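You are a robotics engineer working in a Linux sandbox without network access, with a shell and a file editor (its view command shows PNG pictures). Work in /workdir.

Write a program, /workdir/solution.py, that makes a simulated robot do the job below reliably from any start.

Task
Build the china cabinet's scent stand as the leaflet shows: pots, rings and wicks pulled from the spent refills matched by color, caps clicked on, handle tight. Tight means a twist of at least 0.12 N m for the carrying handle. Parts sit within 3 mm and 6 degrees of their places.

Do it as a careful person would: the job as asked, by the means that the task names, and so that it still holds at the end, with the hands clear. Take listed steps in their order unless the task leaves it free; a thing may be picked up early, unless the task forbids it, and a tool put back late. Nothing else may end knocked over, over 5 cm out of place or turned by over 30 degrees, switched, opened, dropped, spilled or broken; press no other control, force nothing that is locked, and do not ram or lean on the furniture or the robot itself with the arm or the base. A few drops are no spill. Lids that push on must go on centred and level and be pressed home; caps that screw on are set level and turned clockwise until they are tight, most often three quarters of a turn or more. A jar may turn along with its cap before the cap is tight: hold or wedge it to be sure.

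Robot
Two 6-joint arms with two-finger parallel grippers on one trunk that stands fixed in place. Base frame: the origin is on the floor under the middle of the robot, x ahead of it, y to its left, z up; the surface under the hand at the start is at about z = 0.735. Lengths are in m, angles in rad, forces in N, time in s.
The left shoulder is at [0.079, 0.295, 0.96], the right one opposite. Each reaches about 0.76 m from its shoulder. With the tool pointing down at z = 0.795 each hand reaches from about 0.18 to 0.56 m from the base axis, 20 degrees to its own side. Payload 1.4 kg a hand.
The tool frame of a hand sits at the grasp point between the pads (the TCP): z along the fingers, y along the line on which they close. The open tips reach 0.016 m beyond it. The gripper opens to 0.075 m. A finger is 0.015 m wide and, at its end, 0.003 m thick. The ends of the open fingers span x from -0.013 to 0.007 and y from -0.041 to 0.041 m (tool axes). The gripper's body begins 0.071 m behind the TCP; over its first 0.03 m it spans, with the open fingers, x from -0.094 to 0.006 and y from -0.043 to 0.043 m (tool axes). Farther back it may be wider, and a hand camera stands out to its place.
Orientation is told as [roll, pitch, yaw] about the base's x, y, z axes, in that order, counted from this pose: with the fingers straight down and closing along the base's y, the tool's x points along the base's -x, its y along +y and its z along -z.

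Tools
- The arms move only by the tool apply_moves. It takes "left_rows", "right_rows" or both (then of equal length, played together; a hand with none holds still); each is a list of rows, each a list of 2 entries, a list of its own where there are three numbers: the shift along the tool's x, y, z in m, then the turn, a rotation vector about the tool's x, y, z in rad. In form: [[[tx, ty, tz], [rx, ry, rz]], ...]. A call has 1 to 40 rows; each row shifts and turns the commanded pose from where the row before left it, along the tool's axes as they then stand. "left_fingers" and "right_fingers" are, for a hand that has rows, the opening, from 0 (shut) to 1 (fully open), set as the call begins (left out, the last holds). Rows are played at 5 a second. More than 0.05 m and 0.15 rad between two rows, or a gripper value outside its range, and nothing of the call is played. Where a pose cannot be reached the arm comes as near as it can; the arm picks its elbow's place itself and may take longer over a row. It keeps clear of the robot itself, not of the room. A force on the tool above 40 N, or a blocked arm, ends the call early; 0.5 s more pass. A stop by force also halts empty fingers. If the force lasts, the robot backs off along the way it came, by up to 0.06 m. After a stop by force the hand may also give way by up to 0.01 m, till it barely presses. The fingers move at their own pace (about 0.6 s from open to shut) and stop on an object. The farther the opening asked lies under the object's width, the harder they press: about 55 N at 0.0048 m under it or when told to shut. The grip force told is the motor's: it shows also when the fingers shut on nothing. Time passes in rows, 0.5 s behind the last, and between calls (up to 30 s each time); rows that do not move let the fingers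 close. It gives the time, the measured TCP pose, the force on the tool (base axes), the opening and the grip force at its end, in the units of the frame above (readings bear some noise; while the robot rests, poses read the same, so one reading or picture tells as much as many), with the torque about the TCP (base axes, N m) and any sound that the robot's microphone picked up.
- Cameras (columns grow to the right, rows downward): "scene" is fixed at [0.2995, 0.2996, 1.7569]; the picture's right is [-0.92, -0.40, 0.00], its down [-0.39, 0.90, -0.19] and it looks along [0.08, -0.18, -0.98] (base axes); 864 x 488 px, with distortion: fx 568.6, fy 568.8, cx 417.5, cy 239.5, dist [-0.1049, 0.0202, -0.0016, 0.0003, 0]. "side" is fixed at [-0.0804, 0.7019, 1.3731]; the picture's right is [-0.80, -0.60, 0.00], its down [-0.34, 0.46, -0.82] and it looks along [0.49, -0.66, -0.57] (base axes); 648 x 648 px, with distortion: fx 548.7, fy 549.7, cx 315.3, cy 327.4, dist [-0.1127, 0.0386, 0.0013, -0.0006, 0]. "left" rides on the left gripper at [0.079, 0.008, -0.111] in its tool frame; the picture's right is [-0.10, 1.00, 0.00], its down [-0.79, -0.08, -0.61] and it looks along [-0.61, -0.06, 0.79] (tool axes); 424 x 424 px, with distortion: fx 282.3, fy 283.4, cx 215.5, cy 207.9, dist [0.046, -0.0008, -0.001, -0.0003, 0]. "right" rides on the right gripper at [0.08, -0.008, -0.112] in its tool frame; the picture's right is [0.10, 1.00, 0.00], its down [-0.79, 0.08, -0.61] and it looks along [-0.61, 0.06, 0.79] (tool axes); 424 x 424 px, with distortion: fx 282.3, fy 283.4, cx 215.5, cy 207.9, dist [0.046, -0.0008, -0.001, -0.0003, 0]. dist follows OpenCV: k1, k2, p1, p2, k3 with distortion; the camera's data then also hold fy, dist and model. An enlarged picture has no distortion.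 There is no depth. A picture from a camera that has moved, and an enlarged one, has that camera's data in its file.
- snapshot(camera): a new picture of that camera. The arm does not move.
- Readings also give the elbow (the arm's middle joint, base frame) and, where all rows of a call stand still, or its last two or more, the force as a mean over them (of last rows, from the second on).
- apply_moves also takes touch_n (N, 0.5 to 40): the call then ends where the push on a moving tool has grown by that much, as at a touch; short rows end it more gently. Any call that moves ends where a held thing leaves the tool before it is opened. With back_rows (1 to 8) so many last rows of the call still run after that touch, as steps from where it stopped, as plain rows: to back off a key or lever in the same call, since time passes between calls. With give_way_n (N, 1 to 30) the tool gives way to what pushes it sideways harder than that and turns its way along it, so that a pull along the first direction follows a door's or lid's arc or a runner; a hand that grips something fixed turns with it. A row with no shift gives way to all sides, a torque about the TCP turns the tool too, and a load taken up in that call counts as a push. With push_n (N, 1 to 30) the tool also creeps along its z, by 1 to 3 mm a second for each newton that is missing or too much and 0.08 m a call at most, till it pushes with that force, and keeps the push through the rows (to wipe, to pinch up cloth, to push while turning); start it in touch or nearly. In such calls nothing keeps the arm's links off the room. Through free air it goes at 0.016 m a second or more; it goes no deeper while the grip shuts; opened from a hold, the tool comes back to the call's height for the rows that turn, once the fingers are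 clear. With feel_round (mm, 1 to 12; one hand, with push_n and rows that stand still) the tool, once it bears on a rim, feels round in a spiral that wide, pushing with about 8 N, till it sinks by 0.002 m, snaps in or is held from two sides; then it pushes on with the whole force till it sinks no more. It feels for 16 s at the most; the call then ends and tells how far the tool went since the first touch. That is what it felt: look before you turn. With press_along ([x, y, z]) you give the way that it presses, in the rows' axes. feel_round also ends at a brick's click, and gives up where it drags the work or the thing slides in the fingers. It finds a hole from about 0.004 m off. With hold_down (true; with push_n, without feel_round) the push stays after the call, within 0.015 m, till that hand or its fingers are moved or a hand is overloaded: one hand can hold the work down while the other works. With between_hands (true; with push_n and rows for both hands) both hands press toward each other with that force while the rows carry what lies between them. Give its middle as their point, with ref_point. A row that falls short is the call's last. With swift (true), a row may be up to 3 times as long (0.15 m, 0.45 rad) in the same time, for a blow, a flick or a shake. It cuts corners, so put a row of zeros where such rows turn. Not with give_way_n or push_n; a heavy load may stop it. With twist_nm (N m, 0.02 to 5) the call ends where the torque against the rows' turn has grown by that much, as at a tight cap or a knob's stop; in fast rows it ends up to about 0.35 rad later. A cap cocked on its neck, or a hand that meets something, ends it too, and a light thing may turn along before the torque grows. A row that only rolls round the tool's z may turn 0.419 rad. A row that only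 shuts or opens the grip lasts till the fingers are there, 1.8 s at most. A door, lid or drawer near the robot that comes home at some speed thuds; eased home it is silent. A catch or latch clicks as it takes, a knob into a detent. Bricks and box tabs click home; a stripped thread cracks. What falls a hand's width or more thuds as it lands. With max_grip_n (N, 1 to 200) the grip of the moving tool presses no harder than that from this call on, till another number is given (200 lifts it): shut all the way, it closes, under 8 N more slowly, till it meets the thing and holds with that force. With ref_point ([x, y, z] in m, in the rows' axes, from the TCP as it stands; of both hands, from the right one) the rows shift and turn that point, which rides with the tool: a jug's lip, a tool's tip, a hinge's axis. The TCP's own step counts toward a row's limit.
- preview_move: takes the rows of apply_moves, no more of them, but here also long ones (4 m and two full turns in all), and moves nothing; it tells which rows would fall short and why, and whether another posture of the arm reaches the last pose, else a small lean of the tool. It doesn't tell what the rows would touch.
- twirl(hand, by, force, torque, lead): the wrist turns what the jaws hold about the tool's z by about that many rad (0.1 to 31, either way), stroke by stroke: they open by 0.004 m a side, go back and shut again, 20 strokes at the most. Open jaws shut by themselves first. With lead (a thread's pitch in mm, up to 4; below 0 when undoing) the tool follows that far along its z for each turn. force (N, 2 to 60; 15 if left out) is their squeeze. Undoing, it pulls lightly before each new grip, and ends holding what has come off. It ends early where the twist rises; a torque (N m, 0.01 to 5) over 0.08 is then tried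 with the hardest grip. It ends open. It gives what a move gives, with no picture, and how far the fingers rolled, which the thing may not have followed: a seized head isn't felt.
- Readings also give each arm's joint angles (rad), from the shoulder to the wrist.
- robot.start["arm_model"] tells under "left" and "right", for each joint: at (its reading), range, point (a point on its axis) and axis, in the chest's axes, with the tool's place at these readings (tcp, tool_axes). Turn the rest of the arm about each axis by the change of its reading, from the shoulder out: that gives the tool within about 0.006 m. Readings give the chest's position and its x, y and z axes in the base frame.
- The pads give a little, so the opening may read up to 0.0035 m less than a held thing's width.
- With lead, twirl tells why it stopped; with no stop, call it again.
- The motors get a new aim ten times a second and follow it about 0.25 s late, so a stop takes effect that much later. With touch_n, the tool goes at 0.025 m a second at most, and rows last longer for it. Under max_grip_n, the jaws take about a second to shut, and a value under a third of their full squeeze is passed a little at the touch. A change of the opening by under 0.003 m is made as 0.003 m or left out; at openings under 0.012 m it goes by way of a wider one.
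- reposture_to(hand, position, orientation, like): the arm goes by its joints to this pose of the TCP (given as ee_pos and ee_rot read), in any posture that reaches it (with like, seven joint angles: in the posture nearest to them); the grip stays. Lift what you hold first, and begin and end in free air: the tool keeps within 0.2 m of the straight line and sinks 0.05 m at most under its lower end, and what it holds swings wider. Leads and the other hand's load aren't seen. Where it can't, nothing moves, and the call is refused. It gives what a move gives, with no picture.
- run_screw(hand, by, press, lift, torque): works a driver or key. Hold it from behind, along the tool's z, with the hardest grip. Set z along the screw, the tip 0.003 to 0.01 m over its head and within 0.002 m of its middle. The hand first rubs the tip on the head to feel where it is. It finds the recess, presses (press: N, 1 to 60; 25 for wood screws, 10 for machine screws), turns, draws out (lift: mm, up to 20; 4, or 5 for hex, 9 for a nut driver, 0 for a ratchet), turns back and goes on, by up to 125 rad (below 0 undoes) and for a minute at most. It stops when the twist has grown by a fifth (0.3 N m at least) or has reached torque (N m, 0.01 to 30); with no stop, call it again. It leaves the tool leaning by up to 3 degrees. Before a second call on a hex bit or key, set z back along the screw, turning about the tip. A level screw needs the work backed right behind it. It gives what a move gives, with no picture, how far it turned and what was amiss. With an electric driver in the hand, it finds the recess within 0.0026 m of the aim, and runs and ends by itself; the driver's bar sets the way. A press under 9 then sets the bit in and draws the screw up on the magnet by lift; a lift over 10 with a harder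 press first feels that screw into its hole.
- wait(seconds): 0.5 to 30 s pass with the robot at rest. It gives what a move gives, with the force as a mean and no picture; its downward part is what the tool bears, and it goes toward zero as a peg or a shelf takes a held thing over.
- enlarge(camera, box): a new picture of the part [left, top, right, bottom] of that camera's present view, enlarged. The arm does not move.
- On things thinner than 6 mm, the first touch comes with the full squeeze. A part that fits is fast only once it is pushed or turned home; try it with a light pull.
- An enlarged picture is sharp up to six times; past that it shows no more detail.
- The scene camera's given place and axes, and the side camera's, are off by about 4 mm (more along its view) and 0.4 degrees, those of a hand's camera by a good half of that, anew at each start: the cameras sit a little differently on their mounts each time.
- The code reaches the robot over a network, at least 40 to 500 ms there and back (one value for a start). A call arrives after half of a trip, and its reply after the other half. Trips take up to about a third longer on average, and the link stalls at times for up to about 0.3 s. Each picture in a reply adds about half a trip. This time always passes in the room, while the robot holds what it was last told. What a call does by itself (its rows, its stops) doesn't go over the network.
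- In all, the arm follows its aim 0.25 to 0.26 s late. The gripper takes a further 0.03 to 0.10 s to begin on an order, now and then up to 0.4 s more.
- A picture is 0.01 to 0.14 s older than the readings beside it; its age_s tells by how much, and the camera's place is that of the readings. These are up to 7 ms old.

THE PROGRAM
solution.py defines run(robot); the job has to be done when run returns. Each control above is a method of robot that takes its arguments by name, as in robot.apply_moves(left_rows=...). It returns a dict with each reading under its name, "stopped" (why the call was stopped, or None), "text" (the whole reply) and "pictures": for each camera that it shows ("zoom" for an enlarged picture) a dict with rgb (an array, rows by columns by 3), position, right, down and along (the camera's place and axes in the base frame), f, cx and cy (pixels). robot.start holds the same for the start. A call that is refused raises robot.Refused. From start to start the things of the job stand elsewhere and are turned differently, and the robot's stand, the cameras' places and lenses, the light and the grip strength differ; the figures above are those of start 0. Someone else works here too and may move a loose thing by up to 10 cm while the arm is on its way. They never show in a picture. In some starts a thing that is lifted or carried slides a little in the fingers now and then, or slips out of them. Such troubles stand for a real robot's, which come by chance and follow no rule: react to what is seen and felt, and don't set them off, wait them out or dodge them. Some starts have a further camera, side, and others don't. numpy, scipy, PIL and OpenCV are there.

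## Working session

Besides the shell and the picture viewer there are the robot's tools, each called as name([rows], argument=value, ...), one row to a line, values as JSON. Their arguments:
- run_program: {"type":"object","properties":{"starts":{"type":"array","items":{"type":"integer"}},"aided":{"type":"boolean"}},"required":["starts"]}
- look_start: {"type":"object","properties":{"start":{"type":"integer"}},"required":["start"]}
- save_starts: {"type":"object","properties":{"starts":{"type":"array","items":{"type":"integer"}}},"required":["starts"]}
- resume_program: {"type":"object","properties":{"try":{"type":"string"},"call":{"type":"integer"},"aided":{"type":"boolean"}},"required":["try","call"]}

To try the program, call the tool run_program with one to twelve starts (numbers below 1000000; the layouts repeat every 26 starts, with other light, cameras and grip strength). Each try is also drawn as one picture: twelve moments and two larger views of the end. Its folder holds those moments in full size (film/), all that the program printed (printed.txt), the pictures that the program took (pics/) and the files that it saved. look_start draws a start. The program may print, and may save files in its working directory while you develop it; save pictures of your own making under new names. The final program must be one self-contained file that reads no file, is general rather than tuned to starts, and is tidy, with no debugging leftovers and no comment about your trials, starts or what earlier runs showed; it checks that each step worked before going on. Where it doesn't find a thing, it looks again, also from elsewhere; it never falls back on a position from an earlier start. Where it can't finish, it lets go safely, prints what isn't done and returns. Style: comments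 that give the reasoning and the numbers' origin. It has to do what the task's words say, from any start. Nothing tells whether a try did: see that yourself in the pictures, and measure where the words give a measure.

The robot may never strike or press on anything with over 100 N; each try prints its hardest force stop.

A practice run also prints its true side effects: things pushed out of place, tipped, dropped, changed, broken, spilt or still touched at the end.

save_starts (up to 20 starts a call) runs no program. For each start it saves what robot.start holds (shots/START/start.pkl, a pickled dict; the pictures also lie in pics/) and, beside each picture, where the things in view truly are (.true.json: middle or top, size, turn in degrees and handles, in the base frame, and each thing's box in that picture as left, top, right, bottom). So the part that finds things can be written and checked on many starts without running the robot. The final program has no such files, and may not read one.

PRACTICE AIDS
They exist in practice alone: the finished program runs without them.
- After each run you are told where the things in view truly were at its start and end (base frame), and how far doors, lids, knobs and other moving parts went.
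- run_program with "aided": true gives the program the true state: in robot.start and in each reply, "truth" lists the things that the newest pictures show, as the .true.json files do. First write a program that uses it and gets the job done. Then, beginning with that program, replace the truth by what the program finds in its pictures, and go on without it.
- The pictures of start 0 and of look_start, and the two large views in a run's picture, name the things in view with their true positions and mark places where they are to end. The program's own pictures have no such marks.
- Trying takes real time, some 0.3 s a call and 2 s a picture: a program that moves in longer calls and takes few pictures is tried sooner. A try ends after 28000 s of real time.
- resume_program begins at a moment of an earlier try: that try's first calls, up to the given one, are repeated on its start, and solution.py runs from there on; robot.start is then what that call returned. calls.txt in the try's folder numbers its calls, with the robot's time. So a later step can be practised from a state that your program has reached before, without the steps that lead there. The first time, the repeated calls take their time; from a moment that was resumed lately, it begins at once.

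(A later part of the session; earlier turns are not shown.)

```bash
cd /workdir; cat src/e_sight.py
```

```text
# ---------------------------------------------------------------------- sight

AREA = np.array([[0.17, -0.55], [0.97, 0.65]])  # the part of the table that is searched
REACH = 0.76  # of an arm from its shoulder, as given
YAWS = np.arange(0, 360, 15) * DEG
ON_GROUND = spreads([0.01, 0.01, 1e-5], [1e-5, 1e-5, 0.1])
# The height on a part's axis of what catches the eye (mouth, collar, knob, colour), standing and lying.
EYE_CATCHERS = {POT: (0.06, 0.025), REFILL: (0.061, 0.066), BOTTLE: (0.061, 0.055), HANDLE: (0.12, 0.114),
                CAP: (0.035, 0.021), WICK: (0.08, 0.068), CAPPED: (0.086, 0.025)}
POSSIBLE, LIKELY, SURE = 0.48, 0.58, 0.7  # parts in plain view rate 0.62 to 0.95 from above, other things up to 0.65
GOOD_FIT = 0.68  # with this share of its edges found, a close look needs no second guess
Match = namedtuple("Match", "merit score pose look spot")  # the merit is the score less any doubt


def from_above(view, closer=()):
    """A view redrawn at 1 mm a pixel as if its camera looked straight down; the enlarged
    pictures in `closer` add detail. Each has its own exposure, which is evened out."""
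    eye, size = view.pose.p, np.round((AREA[1] - AREA[0]) / MM).astype(int)
    grid = lattice(*(AREA[1, i] - np.arange(size[i]) * MM for i in (0, 1)), [MAT_Z]).reshape(*size, 3)
    coarse, seen = view.sample(view.pixel(grid), view.rgb), view.inside(grid, 1)
    rgb = np.where(seen[..., None], coarse, np.median(view.rgb, (0, 1)).astype(np.uint8))
    for tile in closer:
        within = tile.inside(grid, 1) & seen
        fine = tile.sample(tile.pixel(grid), tile.rgb)[within]
        rgb[within] = np.clip(fine * (coarse[within].mean(0) / fine.mean(0)), 0, 255)
    cy, cx = (AREA[1] - eye[:2]) / MM
    f = (eye[2] - MAT_Z) / MM
    return View(dict(rgb=rgb, position=eye, right=-EYE[1], down=-EYE[0], along=-UP, f=f, cx=cx, cy=cy))


def grey_of(view, points):
    """The median colour at points of which most are on the bare mat."""
    return np.median(view.sample(view.pixel(points[view.inside(points)])[None])[0], 0)


def lying(solid, point, yaw, at):
    """The pose of a part on its side, with height `at` of its axis over a point on the ground."""
    R = turn(UP * yaw) @ turn([0, np.pi / 2, 0])
    return Pose(point + UP * solid.radius - R[:, 2] * at, R)


def ring_shift(view, stand, pivot):
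    """First guess for a hand not yet calibrated: the turn about the camera that best lays
    the rings of the model on their colours. 40 px are 8 degrees."""
    shifts = lattice(span(40, 2.0), span(40, 2.0))
    blurred, score = cv2.GaussianBlur(view.smooth, (0, 0), 2.5), 0
    for colour, corner in RING_CORNERS.items():
        hue = np.clip(blurred @ HUES[colour].astype(np.float32), 0, 40)
        for radius, sign in ((0.022, 1), (0.010, -1)):
            uv = view.pixel(stand(np.r_[corner, 0] * RING_OUT + radius * spokes(16) + 0.005 * UP))
            score = score + sign * view.sample(uv[None] + shifts[:, None], hue).sum(1)
    rotation = cross(unit(stand.p - view.pose.p), view.ray(view.pixel(stand.p) + shifts[np.argmax(score)]))
    return np.r_[cross(rotation, pivot - view.pose.p), rotation]


class Eyes:
    """Finds the things in the room, and the hands among them."""

    def __init__(self, robot, room, arms):
        self.robot, self.room, self.arms = robot, room, arms
        self.latest = None  # the clues of the last close look

    # ---- the whole table

    def overview(self):
        """The scene camera's view from above, made of enlarged tiles of about 1 mm a pixel that overlap by 6 %."""
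        wide = picture(self.robot, "scene")
        uv = wide.pixel(lattice(*(np.arange(*AREA[:, i], 0.02) for i in (0, 1)), [MAT_Z]))
        limit = np.array([wide.width, wide.height])
        tile = limit * min(1, 1.1 * wide.f[0] * MM / wide.depth(UP * MAT_Z + [0.45, 0, 0]))
        low, high = np.maximum(uv.min(0), 0), np.minimum(uv.max(0), limit)
        counts = np.ceil((high - low - 0.06 * tile) / (0.94 * tile)).astype(int)
        corners = lattice(*(np.linspace(low[i], high[i] - tile[i], counts[i]) for i in (0, 1))).clip(0, limit - tile)
        corners = [c for c in corners if ((uv > c) & (uv < c + tile)).all(1).mean() > 0.03]
        tiles = [picture(self.robot, "scene", [int(v) for v in (*c, *(c + tile))]) for c in corners]
        return from_above(wide, tiles)

    def find_fixtures(self, top):
        """The stand by its four rings, the mat round it, and the leaflet behind."""
        room = self.room
        clues = Clues(top, grey_of(top, lattice(np.arange(0.28, 0.58, 0.01), span(0.33, 0.01), [MAT_Z])), 4)

        def find(what, marks, edges, middle, yaws, half):
            shifts = lattice(span(half[0], 0.006), span(half[1], 0.006), [0])
            score, pose = clues.search(marks, [Pose(middle).spun(yaw) for yaw in yaws * DEG], shifts)
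            fit = Fit(top, edges, pose, ON_GROUND, (6, 4, 3, 2))
            if score < 0.45 or fit.share < 0.35:
                raise Trouble(f"the {what} is not to be seen")
            return fit.pose

        # The stand is sought wherever both hands can work on it, the leaflet on the table beyond that.
        room.stand = find("stand", stand_marks, stand_edges, [0.45, 0, PLATE_Z], np.arange(0, 360, 6), (0.2, 0.3))
        room.mat = find("mat", mat_marks, mat_edges, flat(room.stand.p) + UP * MAT_Z, span(10, 1), (0.1, 0.2))
        room.leaflet = find("leaflet", leaflet_marks, leaflet_edges, [0.74, 0, TABLE_Z], span(40, 2), (0.18, 0.35))

    def mat_grey(self, view):
        """The median colour of the mat; most of it is bare."""
        return grey_of(view, self.room.mat(lattice(span(0.14, 0.01), span(0.38, 0.01), [0])))

    def known(self, plate):
        """Clouds of points on all that is no missing part; of the stand, the plate or only the stud."""
        room, end, rise = self.room, 1.05 * LEAFLET_HALF * EYE[1], 1.4 * LEAFLET_RISE  # with its title and its prop
        return [room.stand(lattice(*[[-PLATE_HALF, PLATE_HALF]] * 2, [0]) if plate else STUD.skin),
                room.leaflet([end - 0.005 * EYE[0], -end - 0.005 * EYE[0], rise + end, rise - end]),
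                *(t.pose(t.solid.skin) for t in room.things)]

    def spots(self, clues, far):
        """Pixels that catch the eye: on the table, within the arms' reach and not too far from the camera."""
        catchy, spots = np.maximum(blur(clues.maps[BUSY], 6), 0.6 * blur(clues.maps[TINTED], 2.5)), []
        while catchy.max() > 0.45:
            v, u = np.unravel_index(catchy.argmax(), catchy.shape)
            cv2.circle(catchy, (int(u), int(v)), 22, 0, -1)
            spots.append((u, v))
        points = [clues.view.on_plane(uv, MAT_Z) for uv in spots]
        return [uv for uv, point in zip(spots, points) if self.room.mat.inv()(point)[0] > TABLE_EDGE
                and any(norm(flat(point - arm.base)) < REACH for arm in self.arms)
                and norm(point - clues.view.pose.p) < far]

    def match(self, clues, uv, solid, upright):
        """How well a standing or lying part explains a spot."""
        def best(poses, reach):
            shifts, matches = lattice(span(reach, 0.002), span(reach, 0.002), [0]), []
            for score, pose in (clues.search(solid.marks, [pose], shifts) for pose in poses):
                score *= clues.view.inside(pose(solid.skin)).mean()
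                matches.append(Match(score - self.room.doubt(solid, pose), score, pose, (solid, upright), uv))
            return max(matches, key=lambda match: match.merit)

        at = EYE_CATCHERS[solid][not upright]
        point = clues.view.on_plane(uv, MAT_Z + (at if upright else solid.radius))
        point[2] = min(self.room.ground(point, 4 * MM), PLATE_Z + RING_TOP * (not upright))
        match = best([Pose(point)] if upright else [lying(solid, point, yaw, at) for yaw in YAWS], 0.012)
        if not upright and solid.height > 0.07:  # a long part needs finer turns
            turns = np.outer(span(10 * DEG, 2 * DEG), np.r_[ZERO, UP])
            poses = [match.pose.moved(twist, match.pose(UP * at)) for twist in turns]
            match = best([self.room.resting(solid, pose) for pose in poses] if solid is HANDLE else poses, 0.008)
        return match

    def find_parts(self, top, grey, on_stand=False, far=np.inf, least=LIKELY):
        """Looks for what is missing, among matches of at least this merit. Look-alikes are sought
        together, the easiest first, and then shared out by shape, by hue, and by where each was last."""
        room = self.room
        note('top', self, top)
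        clues = Clues(top, grey, 1)
        spots = self.spots(clues, far)
        for kinds in ([POT, CAPPED], [REFILL, BOTTLE], [CAP, HANDLE], list(EYE_CATCHERS)):
            any_way = WICK in kinds  # the last round is for all that is still missing, however it lies
            wanted = [t for t in room.missing if t.solid in kinds]
            # Where something else stood that no hand has touched, that is what stands there.
            others = [t.pose(t.solid.skin) for t in room.missing if t.solid not in kinds and t.pose and not t.away]
            plate = not on_stand and not any(t.away for t in wanted)  # what was carried may have fallen on it
            known = [top.outline(cloud) for cloud in self.known(plate) + others]
            looks = {t: t.looks(any_way) for t in wanted}
            sought = [look for look in product(kinds, (True, False)) if any(look in looks[t] for t in wanted)]
            matches = [self.match(clues, uv, *look) for uv in spots if not within(known, uv) for look in sought]
            matches.sort(key=lambda match: -match.merit)
            rows = []  # for each object, its best match as each wanted thing
            for merit, score, pose, (solid, _), uv in matches:
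                pixels = uv, top.pixel(pose(UP * EYE_CATCHERS[solid][1]))
                if merit > least and not any(within(known, pixel) for pixel in pixels):
                    note('found', solid, score, pose)
                    known.append(top.outline(pose(solid.skin)))
                    own = [m for m in matches if m.spot == uv or within(known[-1:], m.spot)]
                    none = Match(0, 0, pose, None, uv)
                    rows.append([next((m for m in own if m.look in looks[t]), none) for t in wanted])
            if rows:
                merits = [[m.merit + self.tint(clues, t.solid, m.pose, t.colour)
                           - (0.3 * norm(m.pose.p - t.pose.p) if t.pose else 0) for t, m in zip(wanted, row)]
                          for row in rows]
                for i, k in zip(*linear_sum_assignment(merits, maximize=True)):
                    if rows[i][k].score > least - 0.15:
                        wanted[k].found_at(rows[i][k].pose)
                        room.missing.remove(wanted[k])
                        room.loose.append(wanted[k])

    @staticmethod
    def tint(clues, solid, pose, colour):
        """How strongly a part's coloured zone shows a hue: about 1 in plain view."""
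        points = pose(solid.coloured(pose.inv()(clues.view.pose.p)))
        if not len(points):
            return 0
        chroma = clues.view.sample(clues.view.pixel(points)[None], clues.chroma)[0].mean(0)
        return min(norm(chroma) / 0.3, 1) * (unit(chroma) @ HUES[colour])

    # ---- close looks

    def unhidden(self, arm, but=None):
        """A test for Fit: which points neither a hand nor any other part hides."""
        parts = [(t.solid, t.pose, t in self.room.built) for t in self.room.things if t is not but]
        parts += [(a.thing.solid, a.pose @ a.held, False) for a in self.arms if a.thing and a.thing is not but]

        def shown(view, points):
            hidden = np.zeros(len(points), bool)
            for hand in self.arms:
                if hand is arm or but and hand.thing is but:
                    hidden |= hand.hides(view, points)
            for solid, pose, landmark in parts:
                margin, gap = OWN_SKIN if landmark else (MM, 0)
                hidden |= solid.hides(pose.inv()(view.pose.p), pose.inv()(points), margin, gap)
            return ~hidden

        return shown

    def stand_model(self, eye):
        """The edges of the stand and of the pots that sit in it."""
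        pots = [self.room.stand.inv() @ t.pose for t in self.room.built if t.solid is POT]
        return np.vstack([stand_edges(eye)] + [posed_edges(POT.edges(pot.inv()(eye)), pot) for pot in pots])

    def check_stand(self, top):
        """Follows the stand if it has been shifted or turned."""
        room = self.room

        def fit_from(pose):
            was = room.stand
            room.move_stand(pose)
            fit = Fit(top, self.stand_model, pose, ON_GROUND, (6, 4, 3, 2), shown=self.unhidden(None))
            room.move_stand(was)
            return fit

        def moved(fit):
            return norm(fit.pose.since(room.stand) * [1, 1, 1, 0, 0, PLATE_HALF]) > 1.5 * MM

        fit = fit_from(room.stand)
        if fit.share < 0.5 or moved(fit):  # someone may have moved it by up to 10 cm
            poses, shifts = [room.stand.spun(yaw) for yaw in span(np.pi, 4 * DEG)], span(0.12, 0.005)
            _, pose = Clues(top, self.mat_grey(top), 4).search(stand_marks, poses, lattice(shifts, shifts, [0]))
            # The pots hide the edges by where they were at a fit's start, so each fit is run again from its end.
            fit = max((fit_from(first.pose) for first in (fit, fit_from(pose))), key=lambda fit: fit.hits)
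        note('check', self, fit)
        if fit.share > 0.4 and moved(fit):
            room.move_stand(fit.pose)

    def check_pots(self, top):
        """Sees whether each seated pot is still in its ring; what falls on one can knock it out."""
        room, clues = self.room, Clues(top, self.mat_grey(top), 1)
        floor = np.vstack([radius * spokes(int(radius * 1500)) for radius in (0.004, 0.008, 0.012)])
        for pot in [t for t in room.built if t.solid in (POT, CAPPED)]:
            reads = clues.read(pot.pose(floor), np.arange(TINTED + 1)[:, None], ZERO[None])
            # Of this sum of edges, glints and colour, the bare marble makes 0.5 at most and a pot 0.8 or more.
            if reads[:WAYS].max(0).mean() + 3 * reads[[BUSY, TINTED]].max(0).mean() < 0.6:
                note('unseated', pot)
                room.unseat(pot)
            else:
                room.reseat(pot)

    def sight_stand(self, arm):
        """Finds the hand from the stand."""
        view = arm.look()
        before = snap(self, arm)
        shown = self.unhidden(arm)
        # The pots have half a millimetre of play, which is several pixels from close by.
        located = arm.locate(view, self.stand_model, self.room.stand, lambda v, p: shown(v, p) & (v.depth(p) > 0.085))
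        note('stand', self, arm, view, located, before)
        if located is None:
            raise Trouble("the stand is not where it was")

    def close_look(self, arm, thing, pose, pivot, turns, shifts, spread):
        """Finds a part near a pose: first among turns about the pivot and shifts, then by its edges.
        Gives the share of its edges that were found, and its pose."""
        solid, shown = thing.solid, self.unhidden(arm, thing)
        reach = np.abs(shifts).max() + 4 * MM
        view = arm.look((pose(solid.skin[::5])[:, None] + reach * BEVELS).reshape(-1, 3))
        clues = self.latest = Clues(view, arm.grey, 3)
        twists, spins = np.c_[0 * turns, turns], [0]
        if solid is CAP:  # its slots are the best that a mirror has to show, but their spin is not known
            spins, about = np.arange(6) * SLOT_PITCH / 6, np.r_[cross(pose.z, pivot - pose.p), pose.z]
            spread = spread + np.outer(about, about) * (5 * DEG) ** 2
        # Of matches that are about as good, the one nearest to what was expected.
        prior = np.linalg.inv(spread)
        distance = ((twists @ prior) * twists).sum(1)[:, None] + ((shifts @ prior[:3, :3]) * shifts).sum(1)
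        guesses = []
        for spin, (twist, handicap) in product(spins, zip(twists, 0.015 * np.minimum(distance, 6))):
            scores = clues.rate(solid.close_marks, pose.spun(spin).moved(twist, pivot), shifts, shown)
            k = (scores - handicap).argmax()
            guesses.append((scores[k] - handicap[k], spin, np.r_[shifts[k], twist[3:]]))
        guesses = sorted(guesses, key=lambda guess: -guess[0])[:3 * len(spins)]
        # A mirror's outline is faint, and what it reflects is often taken for it: the handle's size tells no distance.
        fits = [Fit(view, solid.close_edges, pose.spun(spin), spread, (8, 6, 4, 3, 2), pivot, shown, start,
                    ranging=solid is not HANDLE) for _, spin, start in guesses]
        fit = max(fits, key=lambda fit: fit.share - 0.01 * fit.twist @ prior @ fit.twist)
        note('close', self, arm, view, thing, pose, pivot, turns, shifts, spread, guesses[0][0], fits, fit)
        # A cap is so full of reflections that half of any model's edges find a partner on it.
        found = fit.share + min(guesses[0][0], fit.share + 0.3) > (1.34 if solid is CAP else 1.0)
        glimpse = fit.count < len(solid.close_edges(pose.inv()(view.pose.p))) / 6
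        return (fit.share, fit.pose) if found and not glimpse else (0, None)

    def inspect(self, arm, thing, tilt=1 * DEG):
        """Looks at a part before the hand goes in. Its pose is then right as the hand has it."""
        eye = (arm.pose @ arm.camera).p
        ahead = unit(thing.middle - eye)
        across = unit(cross(ahead, UP))
        # The scene camera and the hand may each be off by some millimetres; together, by 15 at the most.
        shifts = lattice(span(0.015, 0.0015), span(0.012, 0.0015), span(0.01, 0.01))
        shifts = shifts @ [across, cross(across, ahead), ahead]
        pose, handed = thing.pose, arm.other.thing is thing
        if thing.upright or handed:
            spread = spreads(np.array([6, 6, 4 if handed else 2]) * MM, tilt)
            guesses = [(pose, lattice(*[span(tilt, 6 * DEG)] * 2, [0]), spread)]
        else:  # it may lie level, or be propped on the mat's edge or on its neck; a stout part may be end for end
            level = span(24, 8)[:, None] * DEG * UP, spreads(np.array([6, 6, 2]) * MM, np.array([3, 3, 12]) * DEG)
            propped = lattice([-18, -9, 9, 18], span(24, 12)) * DEG @ [unit(cross(UP, pose.z)), UP]
            guesses = [(pose, *level), (pose, propped, spreads(np.array([8, 8, 4]) * MM, 12 * DEG))]
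            guesses += [(pose.moved(np.r_[ZERO, np.pi * UP], thing.middle), *level)] * (thing.solid in (CAP, POT))
        best, found = 0, None
        for pose, turns, spread in guesses:
            if best < GOOD_FIT:
                share, pose = self.close_look(arm, thing, pose, thing.middle, turns, shifts, spread)
                if share > best + 0.03:
                    best, found = share, pose
        if best < 0.5 and thing.upright and thing.away and not (handed or thing.perched):
            # What has slipped may stand askew, on the edge of the mat or the plate; the survey went by its top.
            top, spread = thing.pose(UP * EYE_CATCHERS[thing.solid][0]), spreads(np.array([6, 6, 3]) * MM, 12 * DEG)
            turns = lattice(*[span(18 * DEG, 6 * DEG)] * 2, [0])
            share, pose = self.close_look(arm, thing, thing.pose, top, turns, shifts, spread)
            found = pose if share > best + 0.1 else found
        if found is None:
            self.room.refuted.append(copy.copy(thing))
            raise Trouble(f"the {thing} is not where it was")
        thing.found_at(found)

    def check_colour(self, thing):
        """From above, a part's colour may have been hidden. The last close look settles it."""
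        if thing.solid in (POT, REFILL):
            colour = max(HUES, key=lambda name: self.tint(self.latest, thing.solid, thing.pose, name))
            twin = next((t for t in self.room.loose if t.solid is thing.solid and t.colour == colour), thing)
            thing.colour, twin.colour = twin.colour, thing.colour

    def in_hand(self, arm, other_holds=()):
        """Finds how the held part sits. The pads leave it free to slide, and to turn about their line."""
        tool, best = arm.pose, 0
        shifts = lattice(span(0.0075, 0.0015), [0], span(0.0075, 0.0015)) @ tool.R.T
        turns = span(12 * DEG, 2 * DEG)[:, None] * tool.R[:, 1]
        spread = spreads(np.array([2, 0.5, 2]) * MM, np.array([1.5, 3, 1.5]) * DEG, tool.R)
        for held in (arm.held, *other_holds):
            if best < GOOD_FIT:
                share, pose = self.close_look(arm, arm.thing, tool @ held, tool.p, turns, shifts, spread)
                if share > best:
                    best, arm.held = share, tool.inv() @ pose
        return best > 0

    def find_hold(self, arm, slid):
        """A part that slips may be caught again near the fingertips, wherever it is as wide as
        they are open, and may swing there. Tells whether it now hangs by such a hold."""
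        solid, was = arm.thing.solid, arm.held
        if not slid and self.in_hand(arm):
            return False
        heights = np.arange(solid.height - 3 * MM, 0, -MM)
        misfit = np.abs(2 * np.interp(heights, solid.z, solid.r) - arm.width - 1.5 * MM)  # the pads give a little
        holds = [Pose(0.01 * UP, turn([0, angle, 0]) @ was.R).back(height)
                 for angle in sorted(span(96 * DEG, 24 * DEG), key=abs)
                 for height in heights[misfit < misfit.min() + 2 * MM][::8]]
        if slid:  # should it not be seen, the opening is all there is to go by
            arm.held = holds.pop(0)
        return self.in_hand(arm, holds) or slid
```

```bash
cd /workdir; cat src/d_arm.py; cat src/header.txt
```

```text
# ------------------------------------------------------------------- the arms

FULL_OPENING = 0.075
# What the readings miss, as 16 numbers: six joint offsets, the sag of four joints (rad per
# N m of their load), a shift of the whole arm, and a turn of the camera on its mount. Their
# spreads add up to the 2 to 6 degrees that the hand is told to be off; each picture narrows them.
ERROR_MEAN = np.r_[np.zeros(6), 0.0005, 0.003, 0.002, 0.0005, np.zeros(6)]
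ERROR_SPREAD = np.r_[np.array([1, 1, 1.2, 2.5, 2.5, 3]) * DEG, 0.0007, 0.0012, 0.002, 0.0015,
                     [8 * MM] * 3, [0.25 * DEG] * 3]
UNEXPLAINED = spreads(0.7 * MM, 0.15 * DEG)  # what that model leaves over
LINK_WEIGHTS = np.array([15, 10, 5, 4, 7.0])  # N; rough ones do, the sag figures take up their scale
STIFFNESS = np.array([80, 80, 80, 10, 10, 10.0])  # N m per rad: a joint's torque over its lag behind the command


class Trouble(Exception):
    """A step did not go as planned."""


def ask(robot, control, **arguments):
    try:
        return getattr(robot, control)(**arguments)
    except robot.Refused as refusal:
        raise Trouble(f"{control} was refused: {refusal}") from refusal


def picture(robot, camera, box=None, pose=None):
    """A new view of a camera, enlarged to the box if there is one."""
    if box is None:
        return View(ask(robot, "snapshot", camera=camera)["pictures"][camera], pose)
    return View(ask(robot, "enlarge", camera=camera, box=box)["pictures"]["zoom"], pose)


class Arm:
    """One arm: its readings, where it truly is, and its moves. Poses are true ones unless
    they are called `read` or `aim` (the commanded pose)."""

    def __init__(self, robot, name):
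        self.robot, self.name, self.other = robot, name, None
        self.side = 1 if name == "left" else -1
        self.base = np.array(robot.start["arm_model"][name]["point"][0]) * [1, 1, 0] + robot.start["chest position"]
        # Out to its own side: clear of the other arm and of the scene camera's view.
        self.rest = np.array([1.0 * self.side, -0.25, 2.1, 1.2, 0, 0])
        self.errors, self.covariance = ERROR_MEAN.copy(), np.diag(ERROR_SPREAD ** 2)
        self.local = np.zeros(6)  # what the last picture showed beyond those errors
        self.thing = self.held = self.errand = None  # what it holds, that thing's pose in the tool, and what for
        self.setbacks = 0  # since it took that thing
        self.grasp = 0.0  # the least width of that thing where it is held
        self.heard = ""  # sounds during its own moves
        self.grey = None  # the mat as its camera shows it
        self.take(robot.start)
        self.aim = self.read
        self.wide = View(robot.start["pictures"][name])
        self.mount = self.read.inv() @ self.wide.pose

    def take(self, reply):
        name, sign = self.name, -self.side
        self.read = Pose(reply[name + "_ee_pos"],
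                         Rotation.from_euler("xyz", reply[name + "_ee_rot"]).as_matrix() @ FINGERS_DOWN)
        j = reply[name + "_joint angles"]  # seven are told, of which the third never moves
        self.q = np.array([sign * j[0], j[1], j[3], j[4], sign * (j[5] - np.pi / 2), sign * j[6]])
        self.width = reply[name + "_width"]

    def call(self, control, **arguments):
        reply = ask(self.robot, control, **arguments)
        self.take(reply)
        self.other.take(reply)
        self.heard += " ".join(line for line in reply["text"].splitlines() if line.startswith("heard"))
        return reply

    # ---- where the hand truly is

    def loads(self, q):
        """The torque of the arm's weight on each joint."""
        tool, points, axes = forward(self.base, q)
        centres = np.vstack([(points[1:4] + points[2:5]) / 2, points[4], points[4] + 0.07 * tool.z])
        beyond = np.triu(np.ones((4, 5))) * LINK_WEIGHTS
        moments = beyond @ centres - beyond.sum(1)[:, None] * points[1:5]
        return (cross(moments, -UP) * axes[1:5]).sum(1)

    def joint_errors(self, q):
        return self.errors[:6] + np.r_[0, self.errors[6:10] * self.loads(q), 0]

    def true_at(self, q):
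        return forward(self.base + self.errors[10:13], q + self.joint_errors(q))[0]

    @property
    def modelled(self):
        return self.read.moved(self.true_at(self.q).since(forward(self.base, self.q)[0]), self.read.p)

    @property
    def pose(self):
        pose = self.modelled
        return pose.moved(self.local, pose.p)

    @property
    def camera(self):
        """The camera in the tool frame."""
        return Pose(R=turn(self.errors[13:])) @ self.mount

    @property
    def load(self):
        return self.thing and (self.thing.solid, self.held)

    @property
    def parked(self):
        return np.abs(self.q - self.rest)[:3].max() < 0.15

    @property
    def lost(self):
        return self.thing is not None and self.width < 0.002

    @property
    def slid(self):
        """Whether the fingers have shut farther than the pads' give of 3.5 mm explains."""
        return self.thing is not None and self.width < self.grasp - 0.004

    def joints_for(self, target, reserve=0.0):
        """Joint readings at which the hand truly is at the target, or None."""
        q = inverse(self.base + self.errors[10:13], target)
        if q[2] < FOREARM_BEND + 1.01 * LEAST_BEND or (q < Q_LOW - 0.2).any() or (q > Q_HIGH + 0.2).any():
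            return None
        q = q - self.joint_errors(q)
        return q if (q >= Q_LOW + reserve).all() and (q <= Q_HIGH - reserve).all() else None

    def skin(self):
        """Points on the arm and its load."""
        tool = self.pose
        hand = whole_hand(*(np.vstack([c.skin for c in part]) for part in (FINGER, HOUSING)), self.width)
        links = (link_points(self.base, self.q)[:, None] + LINK_RADIUS * BEVELS).reshape(-1, 3)
        return np.vstack([tool(hand), links] + ([(tool @ self.held)(self.thing.solid.skin)] if self.thing else []))

    def look(self, points=None):
        """A picture of the hand's camera, enlarged round the points if there are any."""
        pose = self.pose @ self.camera
        box = None if points is None else self.wide.placed(pose).box_round(points)
        return picture(self.robot, self.name, box, pose)

    def hides(self, view, points, margin=MM):
        """Which points this hand hides in a view."""
        to_tool = self.pose.inv()
        eye, points = to_tool(view.pose.p), to_tool(points)
        hidden = [c.hides(eye, points, margin) for c in HOUSING[:2]]
        for side in (-1, 1):
            mirror, pad = np.array([1, side, 1]), np.array([0, self.width / 2, 0])
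            hidden += [c.hides(eye * mirror - pad, points * mirror - pad, margin) for c in FINGER]
        return np.any(hidden, 0)

    def find_fingers(self, views):
        """Corrects the camera's place on the hand. In the mean of several pictures the room
        blurs away and the open fingers stay sharp."""
        mean = self.wide.placed(self.mount)
        mean.smooth = np.mean([v.smooth for v in views], 0)
        fit = Fit(mean, finger_edges, Pose(), spreads(6 * MM, 0.23 * DEG), (12, 8, 5, 3, 2))
        if fit.share > 0.6:
            self.mount = self.mount + -fit.twist[:3]

    def locate(self, view, model, pose, shown=None, start=None):
        """Finds the hand from a picture of a model whose pose is known, learns from that,
        and returns the view with its camera put right (None if the model wasn't seen)."""
        tool, joints = self.modelled, jacobian(self.base, self.q)
        J = np.hstack([joints, joints[:, 1:5] * self.loads(self.q), np.eye(6)[:, :3], np.vstack([0 * EYE, tool.R])])
        view = view.placed(tool @ self.camera)
        prior = J @ self.covariance @ J.T + UNEXPLAINED
        attempt = partial(Fit, view, model, pose, prior, pivot=tool.p, shown=shown, start=start and start(view, tool.p))
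        fit = attempt((6, 4, 3, 2))
        if fit.share < 0.55 or start:
            fit = max(fit, attempt((12, 8, 5, 3, 2, 2)), key=lambda fit: fit.share)
        if fit.hits < 30 or fit.share < 0.35:
            return None
        # The model seeming to move one way is the hand having moved the other way. A Kalman step learns from it.
        true = pose @ fit.pose.inv() @ tool
        gain = self.covariance @ J.T @ np.linalg.inv(prior)
        self.errors = self.errors + gain @ true.since(tool)
        self.covariance = self.covariance - gain @ (prior - fit.covariance) @ gain.T
        camera = true @ tool.inv() @ view.pose
        self.local = (camera @ self.camera.inv()).since(self.modelled)
        return view.placed(camera)

    # ---- moves

    def play(self, aims, opening=None, **options):
        """Plays commanded poses as rows, as far as the joints go."""
        aims = [forward(self.base, np.clip(inverse(self.base, aim), Q_LOW - 0.05, Q_HIGH + 0.05))[0] for aim in aims]
        if opening is not None:
            options[self.name + "_fingers"] = float(np.clip(opening / FULL_OPENING, 0, 1))
        for first in range(0, len(aims), 40):
            poses = [self.aim] + aims[first:first + 40]
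            steps = [a.inv() @ b for a, b in zip(poses, poses[1:])]
            rows = [[step.p.tolist(), turn_of(step.R).tolist()] for step in steps]
            reply = self.call("apply_moves", **{self.name + "_rows": rows}, **options)
            self.aim = poses[-1]
            if reply["stopped"] or "out of reach" in reply["text"]:
                note('stop', self, reply["text"], rows, poses)
                self.aim = self.read
                raise Trouble(f"the {self.name} arm stopped: {reply['stopped'] or 'out of reach'}")
            for arm in (self, self.other):
                if arm.lost or arm.slid:
                    raise Trouble(f"the {arm.thing} has slipped in the {arm.name} hand")

    def line(self, aim, step=0.02):
        """Commanded poses from the present one straight to `aim`, eased at both ends."""
        twist = aim.since(self.aim)
        n = int(np.ceil(max(norm(twist[:3]) / step, norm(twist[3:]) / min(8 * step, 0.09), 1e-6)))
        shares = (1 - np.cos(np.pi * np.arange(1, n + 1) / n)) / 2
        return [self.aim.moved(twist * s, self.aim.p) for s in shares]

    def follow(self, way, pace=1.0):
        """Runs along joint angles at up to 0.2 m/s and 0.65 rad/s."""
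        poses = [forward(self.base, q)[0] for q in way]
        steps = np.array([b.since(a) for a, b in zip(poses, poses[1:])])
        rows = np.r_[0, np.cumsum(np.maximum(norm(steps[:, :3]) / 0.04, norm(steps[:, 3:]) / 0.13) / pace + 1e-9)]
        n = int(rows[-1]) + 4
        speeds = np.minimum(np.minimum(np.arange(n) + 1, n - np.arange(n)), 4.0)
        at = np.cumsum(speeds) / speeds.sum() * rows[-1]
        way = np.stack([np.interp(at, rows, column) for column in np.transpose(way)], 1)
        # The command stands a little off the readings; that offset fades along the way.
        offset = self.aim.since(poses[0])
        aims = [forward(self.base, q)[0] for q in way]
        self.play([aim.moved(offset * (1 - (i + 1) / n), aim.p) for i, aim in enumerate(aims)])
        self.local = np.zeros(6)

    def go(self, target, step=0.02):
        """Moves the command by as much as the hand is away from the target."""
        self.play(self.line(self.aim.moved(target.since(self.pose), self.aim.p), step))

    def shift(self, vector, step=0.02):
        self.play(self.line(self.aim + vector, step))

    def settle(self, target, within=0.6 * MM, point=ZERO, tries=6):
        """In free air: nudges the command until a point of the tool is at its target.
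        Friction leaves about 1 mm after each move, so this may take a few."""
        for _ in range(tries):
            now = self.pose
            miss, twist = target(point) - now(point), target.since(now)[3:]
            if norm(miss * [1, 1, 0.4]) < within and norm(twist) < 0.8 * DEG:
                break
            self.play(self.line(self.aim.moved(np.r_[0.75 * miss, 0.7 * twist], self.aim(point)), 0.004))

    def grip(self, opening):
        self.play([self.aim], opening)

    def straining(self, rest, force, point):
        """The command under which the soft joints, kept at `rest`, push a point of the tool
        with just this force. Merely aiming deeper would also push sideways and twist."""
        torques = jacobian(self.base, self.q).T @ np.r_[force, cross(self.read.R @ point, force)]
        strained = forward(self.base, self.q + torques / STIFFNESS)[0]
        return rest.moved(strained.since(forward(self.base, self.q)[0]), rest.p)


"""Builds the china cabinet's scent stand in the leaflet's order: pots, wicks, caps, handle.

Seeing: the scene camera surveys the table, and models of the parts are matched to its picture.
Before every grasp and every insertion the hand's own camera looks again, at the part and at the
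stand, because the motors' readings are some millimetres and degrees off.

Planning: each part is planned backward from its seat, with a model of the arms and the room.
A part that lies on its side is first stood up, or laid where a hand can stand it up.

Checking: a pot or a wick is looked at where it was left, a cap has to be heard to snap on, and the
handle has to stop the wrist twice. After any setback the hands withdraw, the table is surveyed
anew, and the work goes on from what is seen.
"""
```

```bash
cd /workdir; cat src/c_room.py; cat dev/e37.py dev/e39.py dev/lg.py dev/b.sh
```

```text
# ------------------------------------------------------------------ clearances
# The room is a cloud of surface points; a hand is a few convex pieces.

BEVELS = unit([d for d in np.ndindex(3, 3, 3) if d != (1, 1, 1)] - np.ones(3))


class Convex:
    """The hull of corners given in mm, as a set of bounding planes."""

    def __init__(self, corners):
        self.corners = np.array(corners, float) * MM
        facets = np.unique(ConvexHull(self.corners).equations[:, :3].round(3), axis=0)
        self.normals = np.vstack([unit(facets), BEVELS])
        self.extent = (self.corners @ self.normals.T).max(0)
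        # Points on its skin, about 1 cm apart, for when it is the obstacle.
        grid = np.stack(np.meshgrid(*[np.linspace(a, b, int((b - a) / 0.01) + 2) for a, b in
                                      zip(self.corners.min(0), self.corners.max(0))]), -1).reshape(-1, 3)
        self.skin = np.vstack([self.corners, grid[np.abs(self.distance(grid) + 0.002) < 0.005]])

    def distance(self, points):
        """Never more than the true distance; negative inside."""
        return (points @ self.normals.T - self.extent).max(-1)

    def hides(self, eye, points, margin):
        """Which lines from the eye to the points pass through it."""
        slope, room = (points - eye) @ self.normals.T + 1e-12, self.extent + margin - self.normals @ eye
        cut = room / slope
        return np.where(slope < 0, cut, 0).max(1) < np.minimum(np.where(slope > 0, cut, 1).min(1), 1)


def block(xs, ys, zs):
    return [(x, y, z) for x in xs for y in ys for z in zs]


def drum(x, radius, zs):
    return [(x + radius * e[0], radius * e[1], z) for e in spokes(8) for z in zs]


# Tool frame, mm, from the gripper's given sizes and from pictures of it. A finger's y counts outward from its pad.
FINGER = [Convex(block((-6, 6.5), (0, 3.5), [16]) + block((-26, 6.5), (0, 8), [-12])),
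          Convex(block((-26, 6.5), (0, 8), [-12]) + block((-50, 6.5), (0, 20), [-42])),
          Convex(block((-50, 6.5), (0, 20), [-42]) + block((-88, 6.5), (0, 27), (-58, -71)))]
HOUSING = [Convex(block((-94, 6.5), (-46, 46), (-68, -88))),
           Convex(drum(-44, 33, (-88, -198)) + block([-90], (-20, 20), (-88, -112))),
           Convex(block((-15, 80), (-12, 12), (-119, -132))),
           Convex(block((73, 101), (-20, 20), (-105, -136)))]
FINGER_CORNERS = np.unique(np.vstack([c.corners for c in FINGER]), axis=0)
HOUSING_CORNERS = np.vstack([c.corners for c in HOUSING])
LINK_RADIUS = 0.042
DECK = Convex(block((-150, 165), (-435, 435), (700, 828)))  # the robot's own, triangulated in two cameras


def whole_hand(finger, housing, opening):
    finger = finger + [0, opening / 2, 0]
    return np.vstack([finger, finger * [1, -1, 1], housing])


def finger_gaps(points, opening):
    """Distances from points in the tool frame to the fingers."""
    folded = np.c_[points[:, 0], np.abs(points[:, 1]) - opening / 2, points[:, 2]]
    return np.concatenate([c.distance(folded) for c in FINGER])


def link_points(base, q):
    """Points along the upper arm, the forearm, the wrist and the wrist's motor."""
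    _, points, axes = forward(base, q)
    knots = np.vstack([points[1:5], points[4] - 0.065 * axes[4]])
    return np.vstack([np.linspace(a, b, n) for a, b, n in zip(knots, knots[1:], (8, 8, 3, 3))])


class Thing:
    """A part; its frame has its origin at the foot and z along its axis."""

    def __init__(self, solid, pose, colour=None):
        self.solid, self.pose, self.colour = solid, pose, colour
        self.home, self.away = None, False  # where a refill has to stand again, and whether it was taken from there
        self.perched = False  # on the stand, but not home
        self.contents = []  # the wick and the cap of a pot that has left its ring

    def __str__(self):
        return f"{self.colour or ''} {self.solid.name}".strip()

    @property
    def middle(self):
        return self.pose(UP * self.solid.height / 2)

    @property
    def upright(self):
        return self.pose.z[2] > 0.9

    def looks(self, any_way):
        """What to look for, as (solid, upright). Caps roll about; the rest stands unless it has fallen."""
        may_lie = any_way or self.solid is CAP or self.away or self.pose and not self.upright
        return [(self.solid, True)] * (self.solid is not WICK) + [(self.solid, False)] * bool(may_lie)

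    def found_at(self, pose):
        """A spin about its own axis can't be seen; as long as the thing stands, it is taken to last."""
        if self.pose and self.upright and pose.z[2] > 0.9:
            pose = Pose(pose.p, swing(self.pose.z, pose.z) @ self.pose.R)
        self.pose = pose
        if self.upright and not self.away:
            self.home = Pose(pose.p, swing(pose.z, UP) @ pose.R)


class Room:
    """What is known of the table and of how far the work has got."""

    def __init__(self):
        self.stand = self.mat = self.leaflet = None
        self.loose, self.built = [], []  # things on the table, and on the stand
        self.turns, self.tight = 0.0, False  # of the handle
        self.shunned = []  # poses of the tool that have led to a setback
        self.refuted = []  # things as they were thought to be, where a close look has not found them so
        # Things whose place is not known; at first, all that the leaflet lists.
        self.missing = [Thing(solid, None, colour) for solid in (POT, REFILL) for colour in HUES]
        self.missing += [Thing(solid, None) for solid in (CAP, CAP, CAP, CAP, HANDLE)]

    @property
    def things(self):
        return self.loose + self.built

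    def placed(self, solid, colour=None):
        return next((t for t in self.built if t.solid is solid and t.colour == colour), None)

    def move_stand(self, pose):
        for thing in self.built:
            thing.pose = pose @ self.stand.inv() @ thing.pose
        self.stand = pose

    def unseat(self, pot):
        """A pot that has left its ring is sought as one piece with what was in it."""
        pot.contents += [t for t in self.built if t.colour == pot.colour and t is not pot]
        pot.solid = CAPPED if any(t.solid is CAP for t in pot.contents) else POT
        self.built = [t for t in self.built if t.colour != pot.colour]
        self.missing.append(pot)
        for thing in self.loose:
            thing.perched = False

    def reseat(self, pot):
        """Back in its ring it counts as its parts again. A wick with no cap over it may have fallen out meanwhile."""
        for part in pot.contents:
            part.pose, part.perched = pot.pose + UP * (part.pose.p - pot.pose.p), pot.solid is POT
            (self.loose if part.perched else self.built).append(part)
        pot.solid, pot.contents = POT, []

    def doubt(self, solid, pose):
        """What is taken off the score of a match that has been refuted. Rival readings of
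        one object, such as a cap standing or lying, score within about 0.05 of each other."""
        return 0.06 * sum(t.solid is solid and norm(t.middle - pose(UP * solid.height / 2)) < 0.02
                          and angle_between(t.pose.z, pose.z) < 30 * DEG for t in self.refuted)

    def ring(self, colour):
        return self.stand @ Pose(np.r_[RING_CORNERS[colour], 0] * RING_OUT)

    def ground(self, points, margin=0.0):
        """Height of the table, the mat or the rings under the points."""
        def over(pose, half):
            return (np.abs(pose.inv()(points)[..., :2]) < half + margin).all(-1)

        return np.where(over(self.stand, PLATE_HALF), PLATE_Z + RING_TOP,
                        np.where(over(self.mat, MAT_HALF), MAT_Z, TABLE_Z))

    def resting(self, solid, pose):
        """Where a lying part comes to rest, tipped over the edge of the plate or the mat as far as its weight sinks."""
        weight, across = pose(solid.skin.mean(0)), unit(cross(UP, pose.z))
        poses = [pose.moved(np.r_[ZERO, tilt * across], weight) for tilt in span(18 * DEG, 1.5 * DEG)]
        rises = [(np.minimum(self.ground(skin), PLATE_Z) - skin[:, 2]).max() for skin in (p(solid.skin) for p in poses)]
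        return poses[np.argmin(rises)] + UP * min(rises)


class Space:
    """What one arm has to keep clear of."""

    FAR = 0.03  # gaps are not told apart beyond this

    def __init__(self, room, arm, without=(), other=True):
        self.room, self.arm = room, arm
        cloud = [t.pose(t.solid.skin) for t in room.things if t not in without]
        cloud += [room.stand(STUD.skin)] + ([room.leaflet(LEAFLET_SKIN)] if room.leaflet else [])
        self.cloud = np.vstack(cloud + ([arm.other.skin()] if other else []))

    def gap(self, q, tool, opening, load=None, grazing=1):
        """The least distance from the arm, and from a load (solid, pose in the tool), to anything.
        The fingers' height over the ground counts `grazing` times."""
        local = tool.inv()(self.cloud)
        near = local[(np.abs(local - [0, 0, -0.09]) < [0.135, opening / 2 + 0.075, 0.135]).all(1)]
        corners = tool(whole_hand(FINGER_CORNERS, HOUSING_CORNERS, opening))
        links = link_points(self.arm.base, q)
        own, links = np.vstack([links[:8], self.arm.base - np.outer((0.04, 0.08, 0.12), UP)]), links[5:]
        high = self.cloud[self.cloud[:, 2] > links[:, 2].min() - LINK_RADIUS - self.FAR]
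        gaps = [finger_gaps(near, opening)] + [c.distance(near) for c in HOUSING]
        heights = corners[:, 2] - self.room.ground(corners, 0.005)
        heights[:2 * len(FINGER_CORNERS)] *= grazing
        gaps += [heights, DECK.distance(corners), cdist(corners, own) - LINK_RADIUS,
                 cdist(links, high) - LINK_RADIUS, links[:, 2] - PLATE_Z - LINK_RADIUS]
        if load:
            solid, held = load
            skin = (tool @ held)(solid.skin[::3])
            gaps += [solid.distance(held.inv()(local)), skin[:, 2] - self.room.ground(skin, 0.005), DECK.distance(skin)]
        return min(g.min(initial=self.FAR) for g in gaps)

    def blindness(self, tool, point):
        """The cost of something in the hand camera's line of sight to a point; none from 15 mm beside it."""
        eye = (tool @ self.arm.camera).p
        ahead, cloud = unit(point - eye), self.cloud - eye
        between = cloud[(cloud @ ahead > 0) & (cloud @ ahead < norm(point - eye) - 0.015)]
        return 4 * ramp(norm(cross(between, ahead)).min(initial=self.FAR), 0.015, 0.003)

    def route(self, start, goal, opening, load):
        """A clear way between two postures, as joint angles close together: the straight one,
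        else one that swings up or in at either end. None if there is none."""
        def gap(q):
            return self.gap(q, self.arm.true_at(q), opening, load)

        ends = [min(gap(q) - MM, 0.02) for q in (start, goal)]
        chance = np.random.default_rng(0)
        for draw in range(150):  # ever wider detours, up to 0.45 rad of the shoulder
            size = min(0.12 * draw, 0.45)
            detour = size * (np.array([0, -0.9, 0.3, 0.2, 0, 0])
                             + chance.normal(size=(2, 6)) * min(draw / 12, 1) * [0.5, 0.5, 0.8, 0.8, 0.4, 0.4])
            knots = np.clip([start, start + detour[0], goal + detour[1], goal], Q_LOW, Q_HIGH)
            knots[0] = start
            for _ in range(2):  # cut the corners, as the arm will
                inner = np.stack([0.8 * knots[:-1] + 0.2 * knots[1:], 0.2 * knots[:-1] + 0.8 * knots[1:]], 1)
                knots = np.vstack([start, inner.reshape(-1, 6), goal])
            travelled = np.r_[0, np.cumsum(np.abs(np.diff(knots, axis=0)) @ JOINT_SWEEP + 1e-9)]
            at = np.linspace(0, travelled[-1], int(travelled[-1] / 0.02) + 2)
            way = np.stack([np.interp(at, travelled, column) for column in knots.T], 1)
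            # The gap asked for grows from what the ends have to 2 cm; at need 1 cm will do.
            wanted = np.minimum(ends[0] + 0.12 * at, ends[1] + 0.12 * at[::-1]).clip(max=0.02 if draw < 80 else 0.01)
            if all(gap(way[i]) >= wanted[i] for i in chance.permutation(len(way))):
                return way
        return None
import os,glob
def scenario(tag,n):
    for i in range(999):
        try: os.mkdir(f'/workdir/tmp/{tag}_{i}');return i%n
        except FileExistsError: pass
def restored(robot):
    class U2(pickle.Unpickler):
        def persistent_load(s,k): return SOLIDS.get(k)
        def find_class(s,m,n):
            if n in globals() and not m.startswith(('numpy','builtins','copyreg','collections','scipy')): return globals()[n]
            return super().find_class(m,n)
    C=pickle.load(open('/workdir/tmp/resumes.pkl','rb'))
    key=min(C,key=lambda k:abs(C[k][0]-robot.start['t']));print('SCEN from',key,C[key][0],robot.start['t'])
    eyes,=U2(io.BytesIO(C[key][1])).load()
    job=Job.__new__(Job);job.arms=eyes.arms;job.room=eyes.room;job.eyes=eyes;job.robot=robot;JOB[:]=[job]
    eyes.robot=robot;job.room.refuted=[];job.stale=True;job.trying=job.seat=None
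    for a in job.arms: a.robot=robot
    for t in job.room.things+job.room.missing: t.contents=[]
    job.arms[0].call('wait',seconds=.5)
    return job
def topple(job,theta,dy):
    job.advance()
    while not job.busy(): job.advance()
    arm=job.busy()[0];d=heading(np.pi+theta*DEG);foot=arm.pose(arm.held.p)
    print('SCEN topple',theta,dy,'foot',foot)
    arm.go(arm.pose.moved(np.r_[0,dy,MAT_Z+.006-foot[2],cross(UP,d)*19*DEG],foot),.008)
    thing=arm.thing;arm.thing=None
    arm.play(arm.line(arm.aim+UP*.0,.01)+arm.line(arm.aim+UP*.04,.01),.075)
    arm.thing=thing
    try: arm.grip(0)
    except Trouble: pass
    print('SCEN lies',tr(job.robot,'handle',cam='scene'))
    job.recover()
    h=[t for t in job.room.loose if t.solid is HANDLE]
    print('SCEN seen',h and (h[0].middle,h[0].pose.z))
def main(robot):
    global Job
    job=restored(robot);S=eval(open('/workdir/tmp/scen.txt').read())
    topple(job,*S[scenario(S[0],len(S)-1)+1])
    pick=Job.pick
    def pick2(j,arm,thing,tool,errand):
        pick(j,arm,thing,tool,errand)
        if arm.thing: print('SCEN lifted',thing,'at',round(arm.held.inv().p[2],3),'believed tilt',round(np.arccos((arm.pose@arm.held).z[2])/DEG),tr(robot,'handle',cam=arm.name))
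    Job.pick=pick2
    real=Job;LIMIT[:]=[500,3000]
    class Job:
        clasp=real.clasp
        def __new__(c,r): return job
    run_job(robot)
# a whole job with blind spots painted into the scene camera's overview
import os
def scenario(tag,n):
    for i in range(999):
        try: os.mkdir(f'/workdir/tmp/{tag}_{i}');return i%n
        except FileExistsError: pass
def main(robot):
    kinds=[(),(CAP,),(POT,CAP),(REFILL,),(CAP,CAP),(REFILL,POT)][scenario('blind1',6)]
    real=Eyes.find_parts;blind=[];rng=np.random.default_rng(int(robot.start['left_ee_pos'][0]*1e5))
    def find(s,top,grey,*a,**k):
        if top.pose.p[2]>1.2:
            if not blind and not s.room.loose and not s.room.built:
                real(s,top,grey,*a,**k);picked=[]
                for kind in kinds:
                    c=[t for t in s.room.loose if t.solid is kind and t not in picked];t=c[rng.integers(len(c))];picked.append(t)
                    blind.append(top.outline(t.pose(t.solid.skin)).astype(np.int32));print('SCEN blind',t,t.middle)
                    s.room.loose.remove(t);s.room.missing.append(t);t.pose=None
                blind.append(np.zeros((3,1,2),np.int32));return
            mask=np.zeros(top.rgb.shape[:2],np.uint8)
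            for o in blind: cv2.fillConvexPoly(mask,o,255)
            top=copy.copy(top);top.rgb=cv2.inpaint(top.rgb,cv2.dilate(mask,np.ones((9,9),np.uint8)),5,cv2.INPAINT_TELEA)
            top.smooth=cv2.GaussianBlur(top.rgb.astype(np.float32),(0,0),.7)
        return real(s,top,grey,*a,**k)
    Eyes.find_parts=find
    LIMIT[:]=[2200,14000]
    run_job(robot)
"""Reading the logs of whole jobs."""
import sys,glob,pickle,io,types,os
sys.path.insert(0,'/workdir/dev')
exec(''.join(open(f).read() for f in sorted(glob.glob('/workdir/src/[a-g]_*.py'))))
from mont import mont
np.set_printoptions(precision=4,suppress=True,linewidth=200)
SOLIDS=dict(POT=POT,BOTTLE=BOTTLE,REFILL=REFILL,WICK=WICK,CAP=CAP,HANDLE=HANDLE,STUD=STUD,CAPPED=CAPPED)
def mkobj(n,d):
    c=globals()[n];o=c.__new__(c);o.__dict__.update(d);return o
class Un(pickle.Unpickler):
    def persistent_load(s,k): return SOLIDS.get(k)
    def find_class(s,m,n):
        if n in globals() and not m.startswith(('numpy','builtins','copyreg','collections','scipy')): return globals()[n]
        return super().find_class(m,n)
def state(l): return Un(io.BytesIO(l['state'])).load()
def rgb_of(l): return l['rgb'] if 'rgb' in l else cv2.imdecode(np.frombuffer(l['img'],np.uint8),1)
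def lview(l):
    R=l['R'];return View(dict(rgb=rgb_of(l),right=R[:,0],down=R[:,1],along=R[:,2],position=l['p'],f=l['f'][0],fy=l['f'][1],cx=l['c'][0],cy=l['c'][1],dist=l['dist']))
def load(run,*tags):
    d=sorted(glob.glob(f'/workdir/runs/{run}*'))[0]
    return [l for l in pickle.load(open(d+'/log.pkl','rb')) if not tags or l['tag'] in tags]
def draw(view,points,scale=1,im=None,col=(0,255,255),rad=1):
    if im is None: im=cv2.resize(view.rgb[...,::-1],None,fx=scale,fy=scale,interpolation=cv2.INTER_CUBIC)
    if len(points):
        for u in view.pixel(np.array(points)):
            if np.abs(u).max()<5000: cv2.circle(im,tuple(int(x) for x in ((u+.5)*scale-.5)*8),int(rad*8),col,-1,cv2.LINE_AA,3)
    return im
def medges(model,pose,view): return posed_edges(model(pose.inv()(view.pose.p)),pose)[:,:3]
def label(im,t,y=26): cv2.putText(im,t,(4,y),0,.5,(0,0,0),3);cv2.putText(im,t,(4,y),0,.5,(0,255,255),1);return im
def note(*a): pass
def snap(*a): pass
Room.refuted=[];Thing.contents=property(lambda t:t.__dict__.setdefault("_c",[]),lambda t,v:t.__dict__.__setitem__("_c",v))
#!/bin/bash
# experiment build: library + helpers + given experiment files
cd /workdir; cat src/[a-g]_*.py dev/xb.py $(for f in "$@"; do echo dev/$f; done) > solution.py; python3 -m py_compile solution.py
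```

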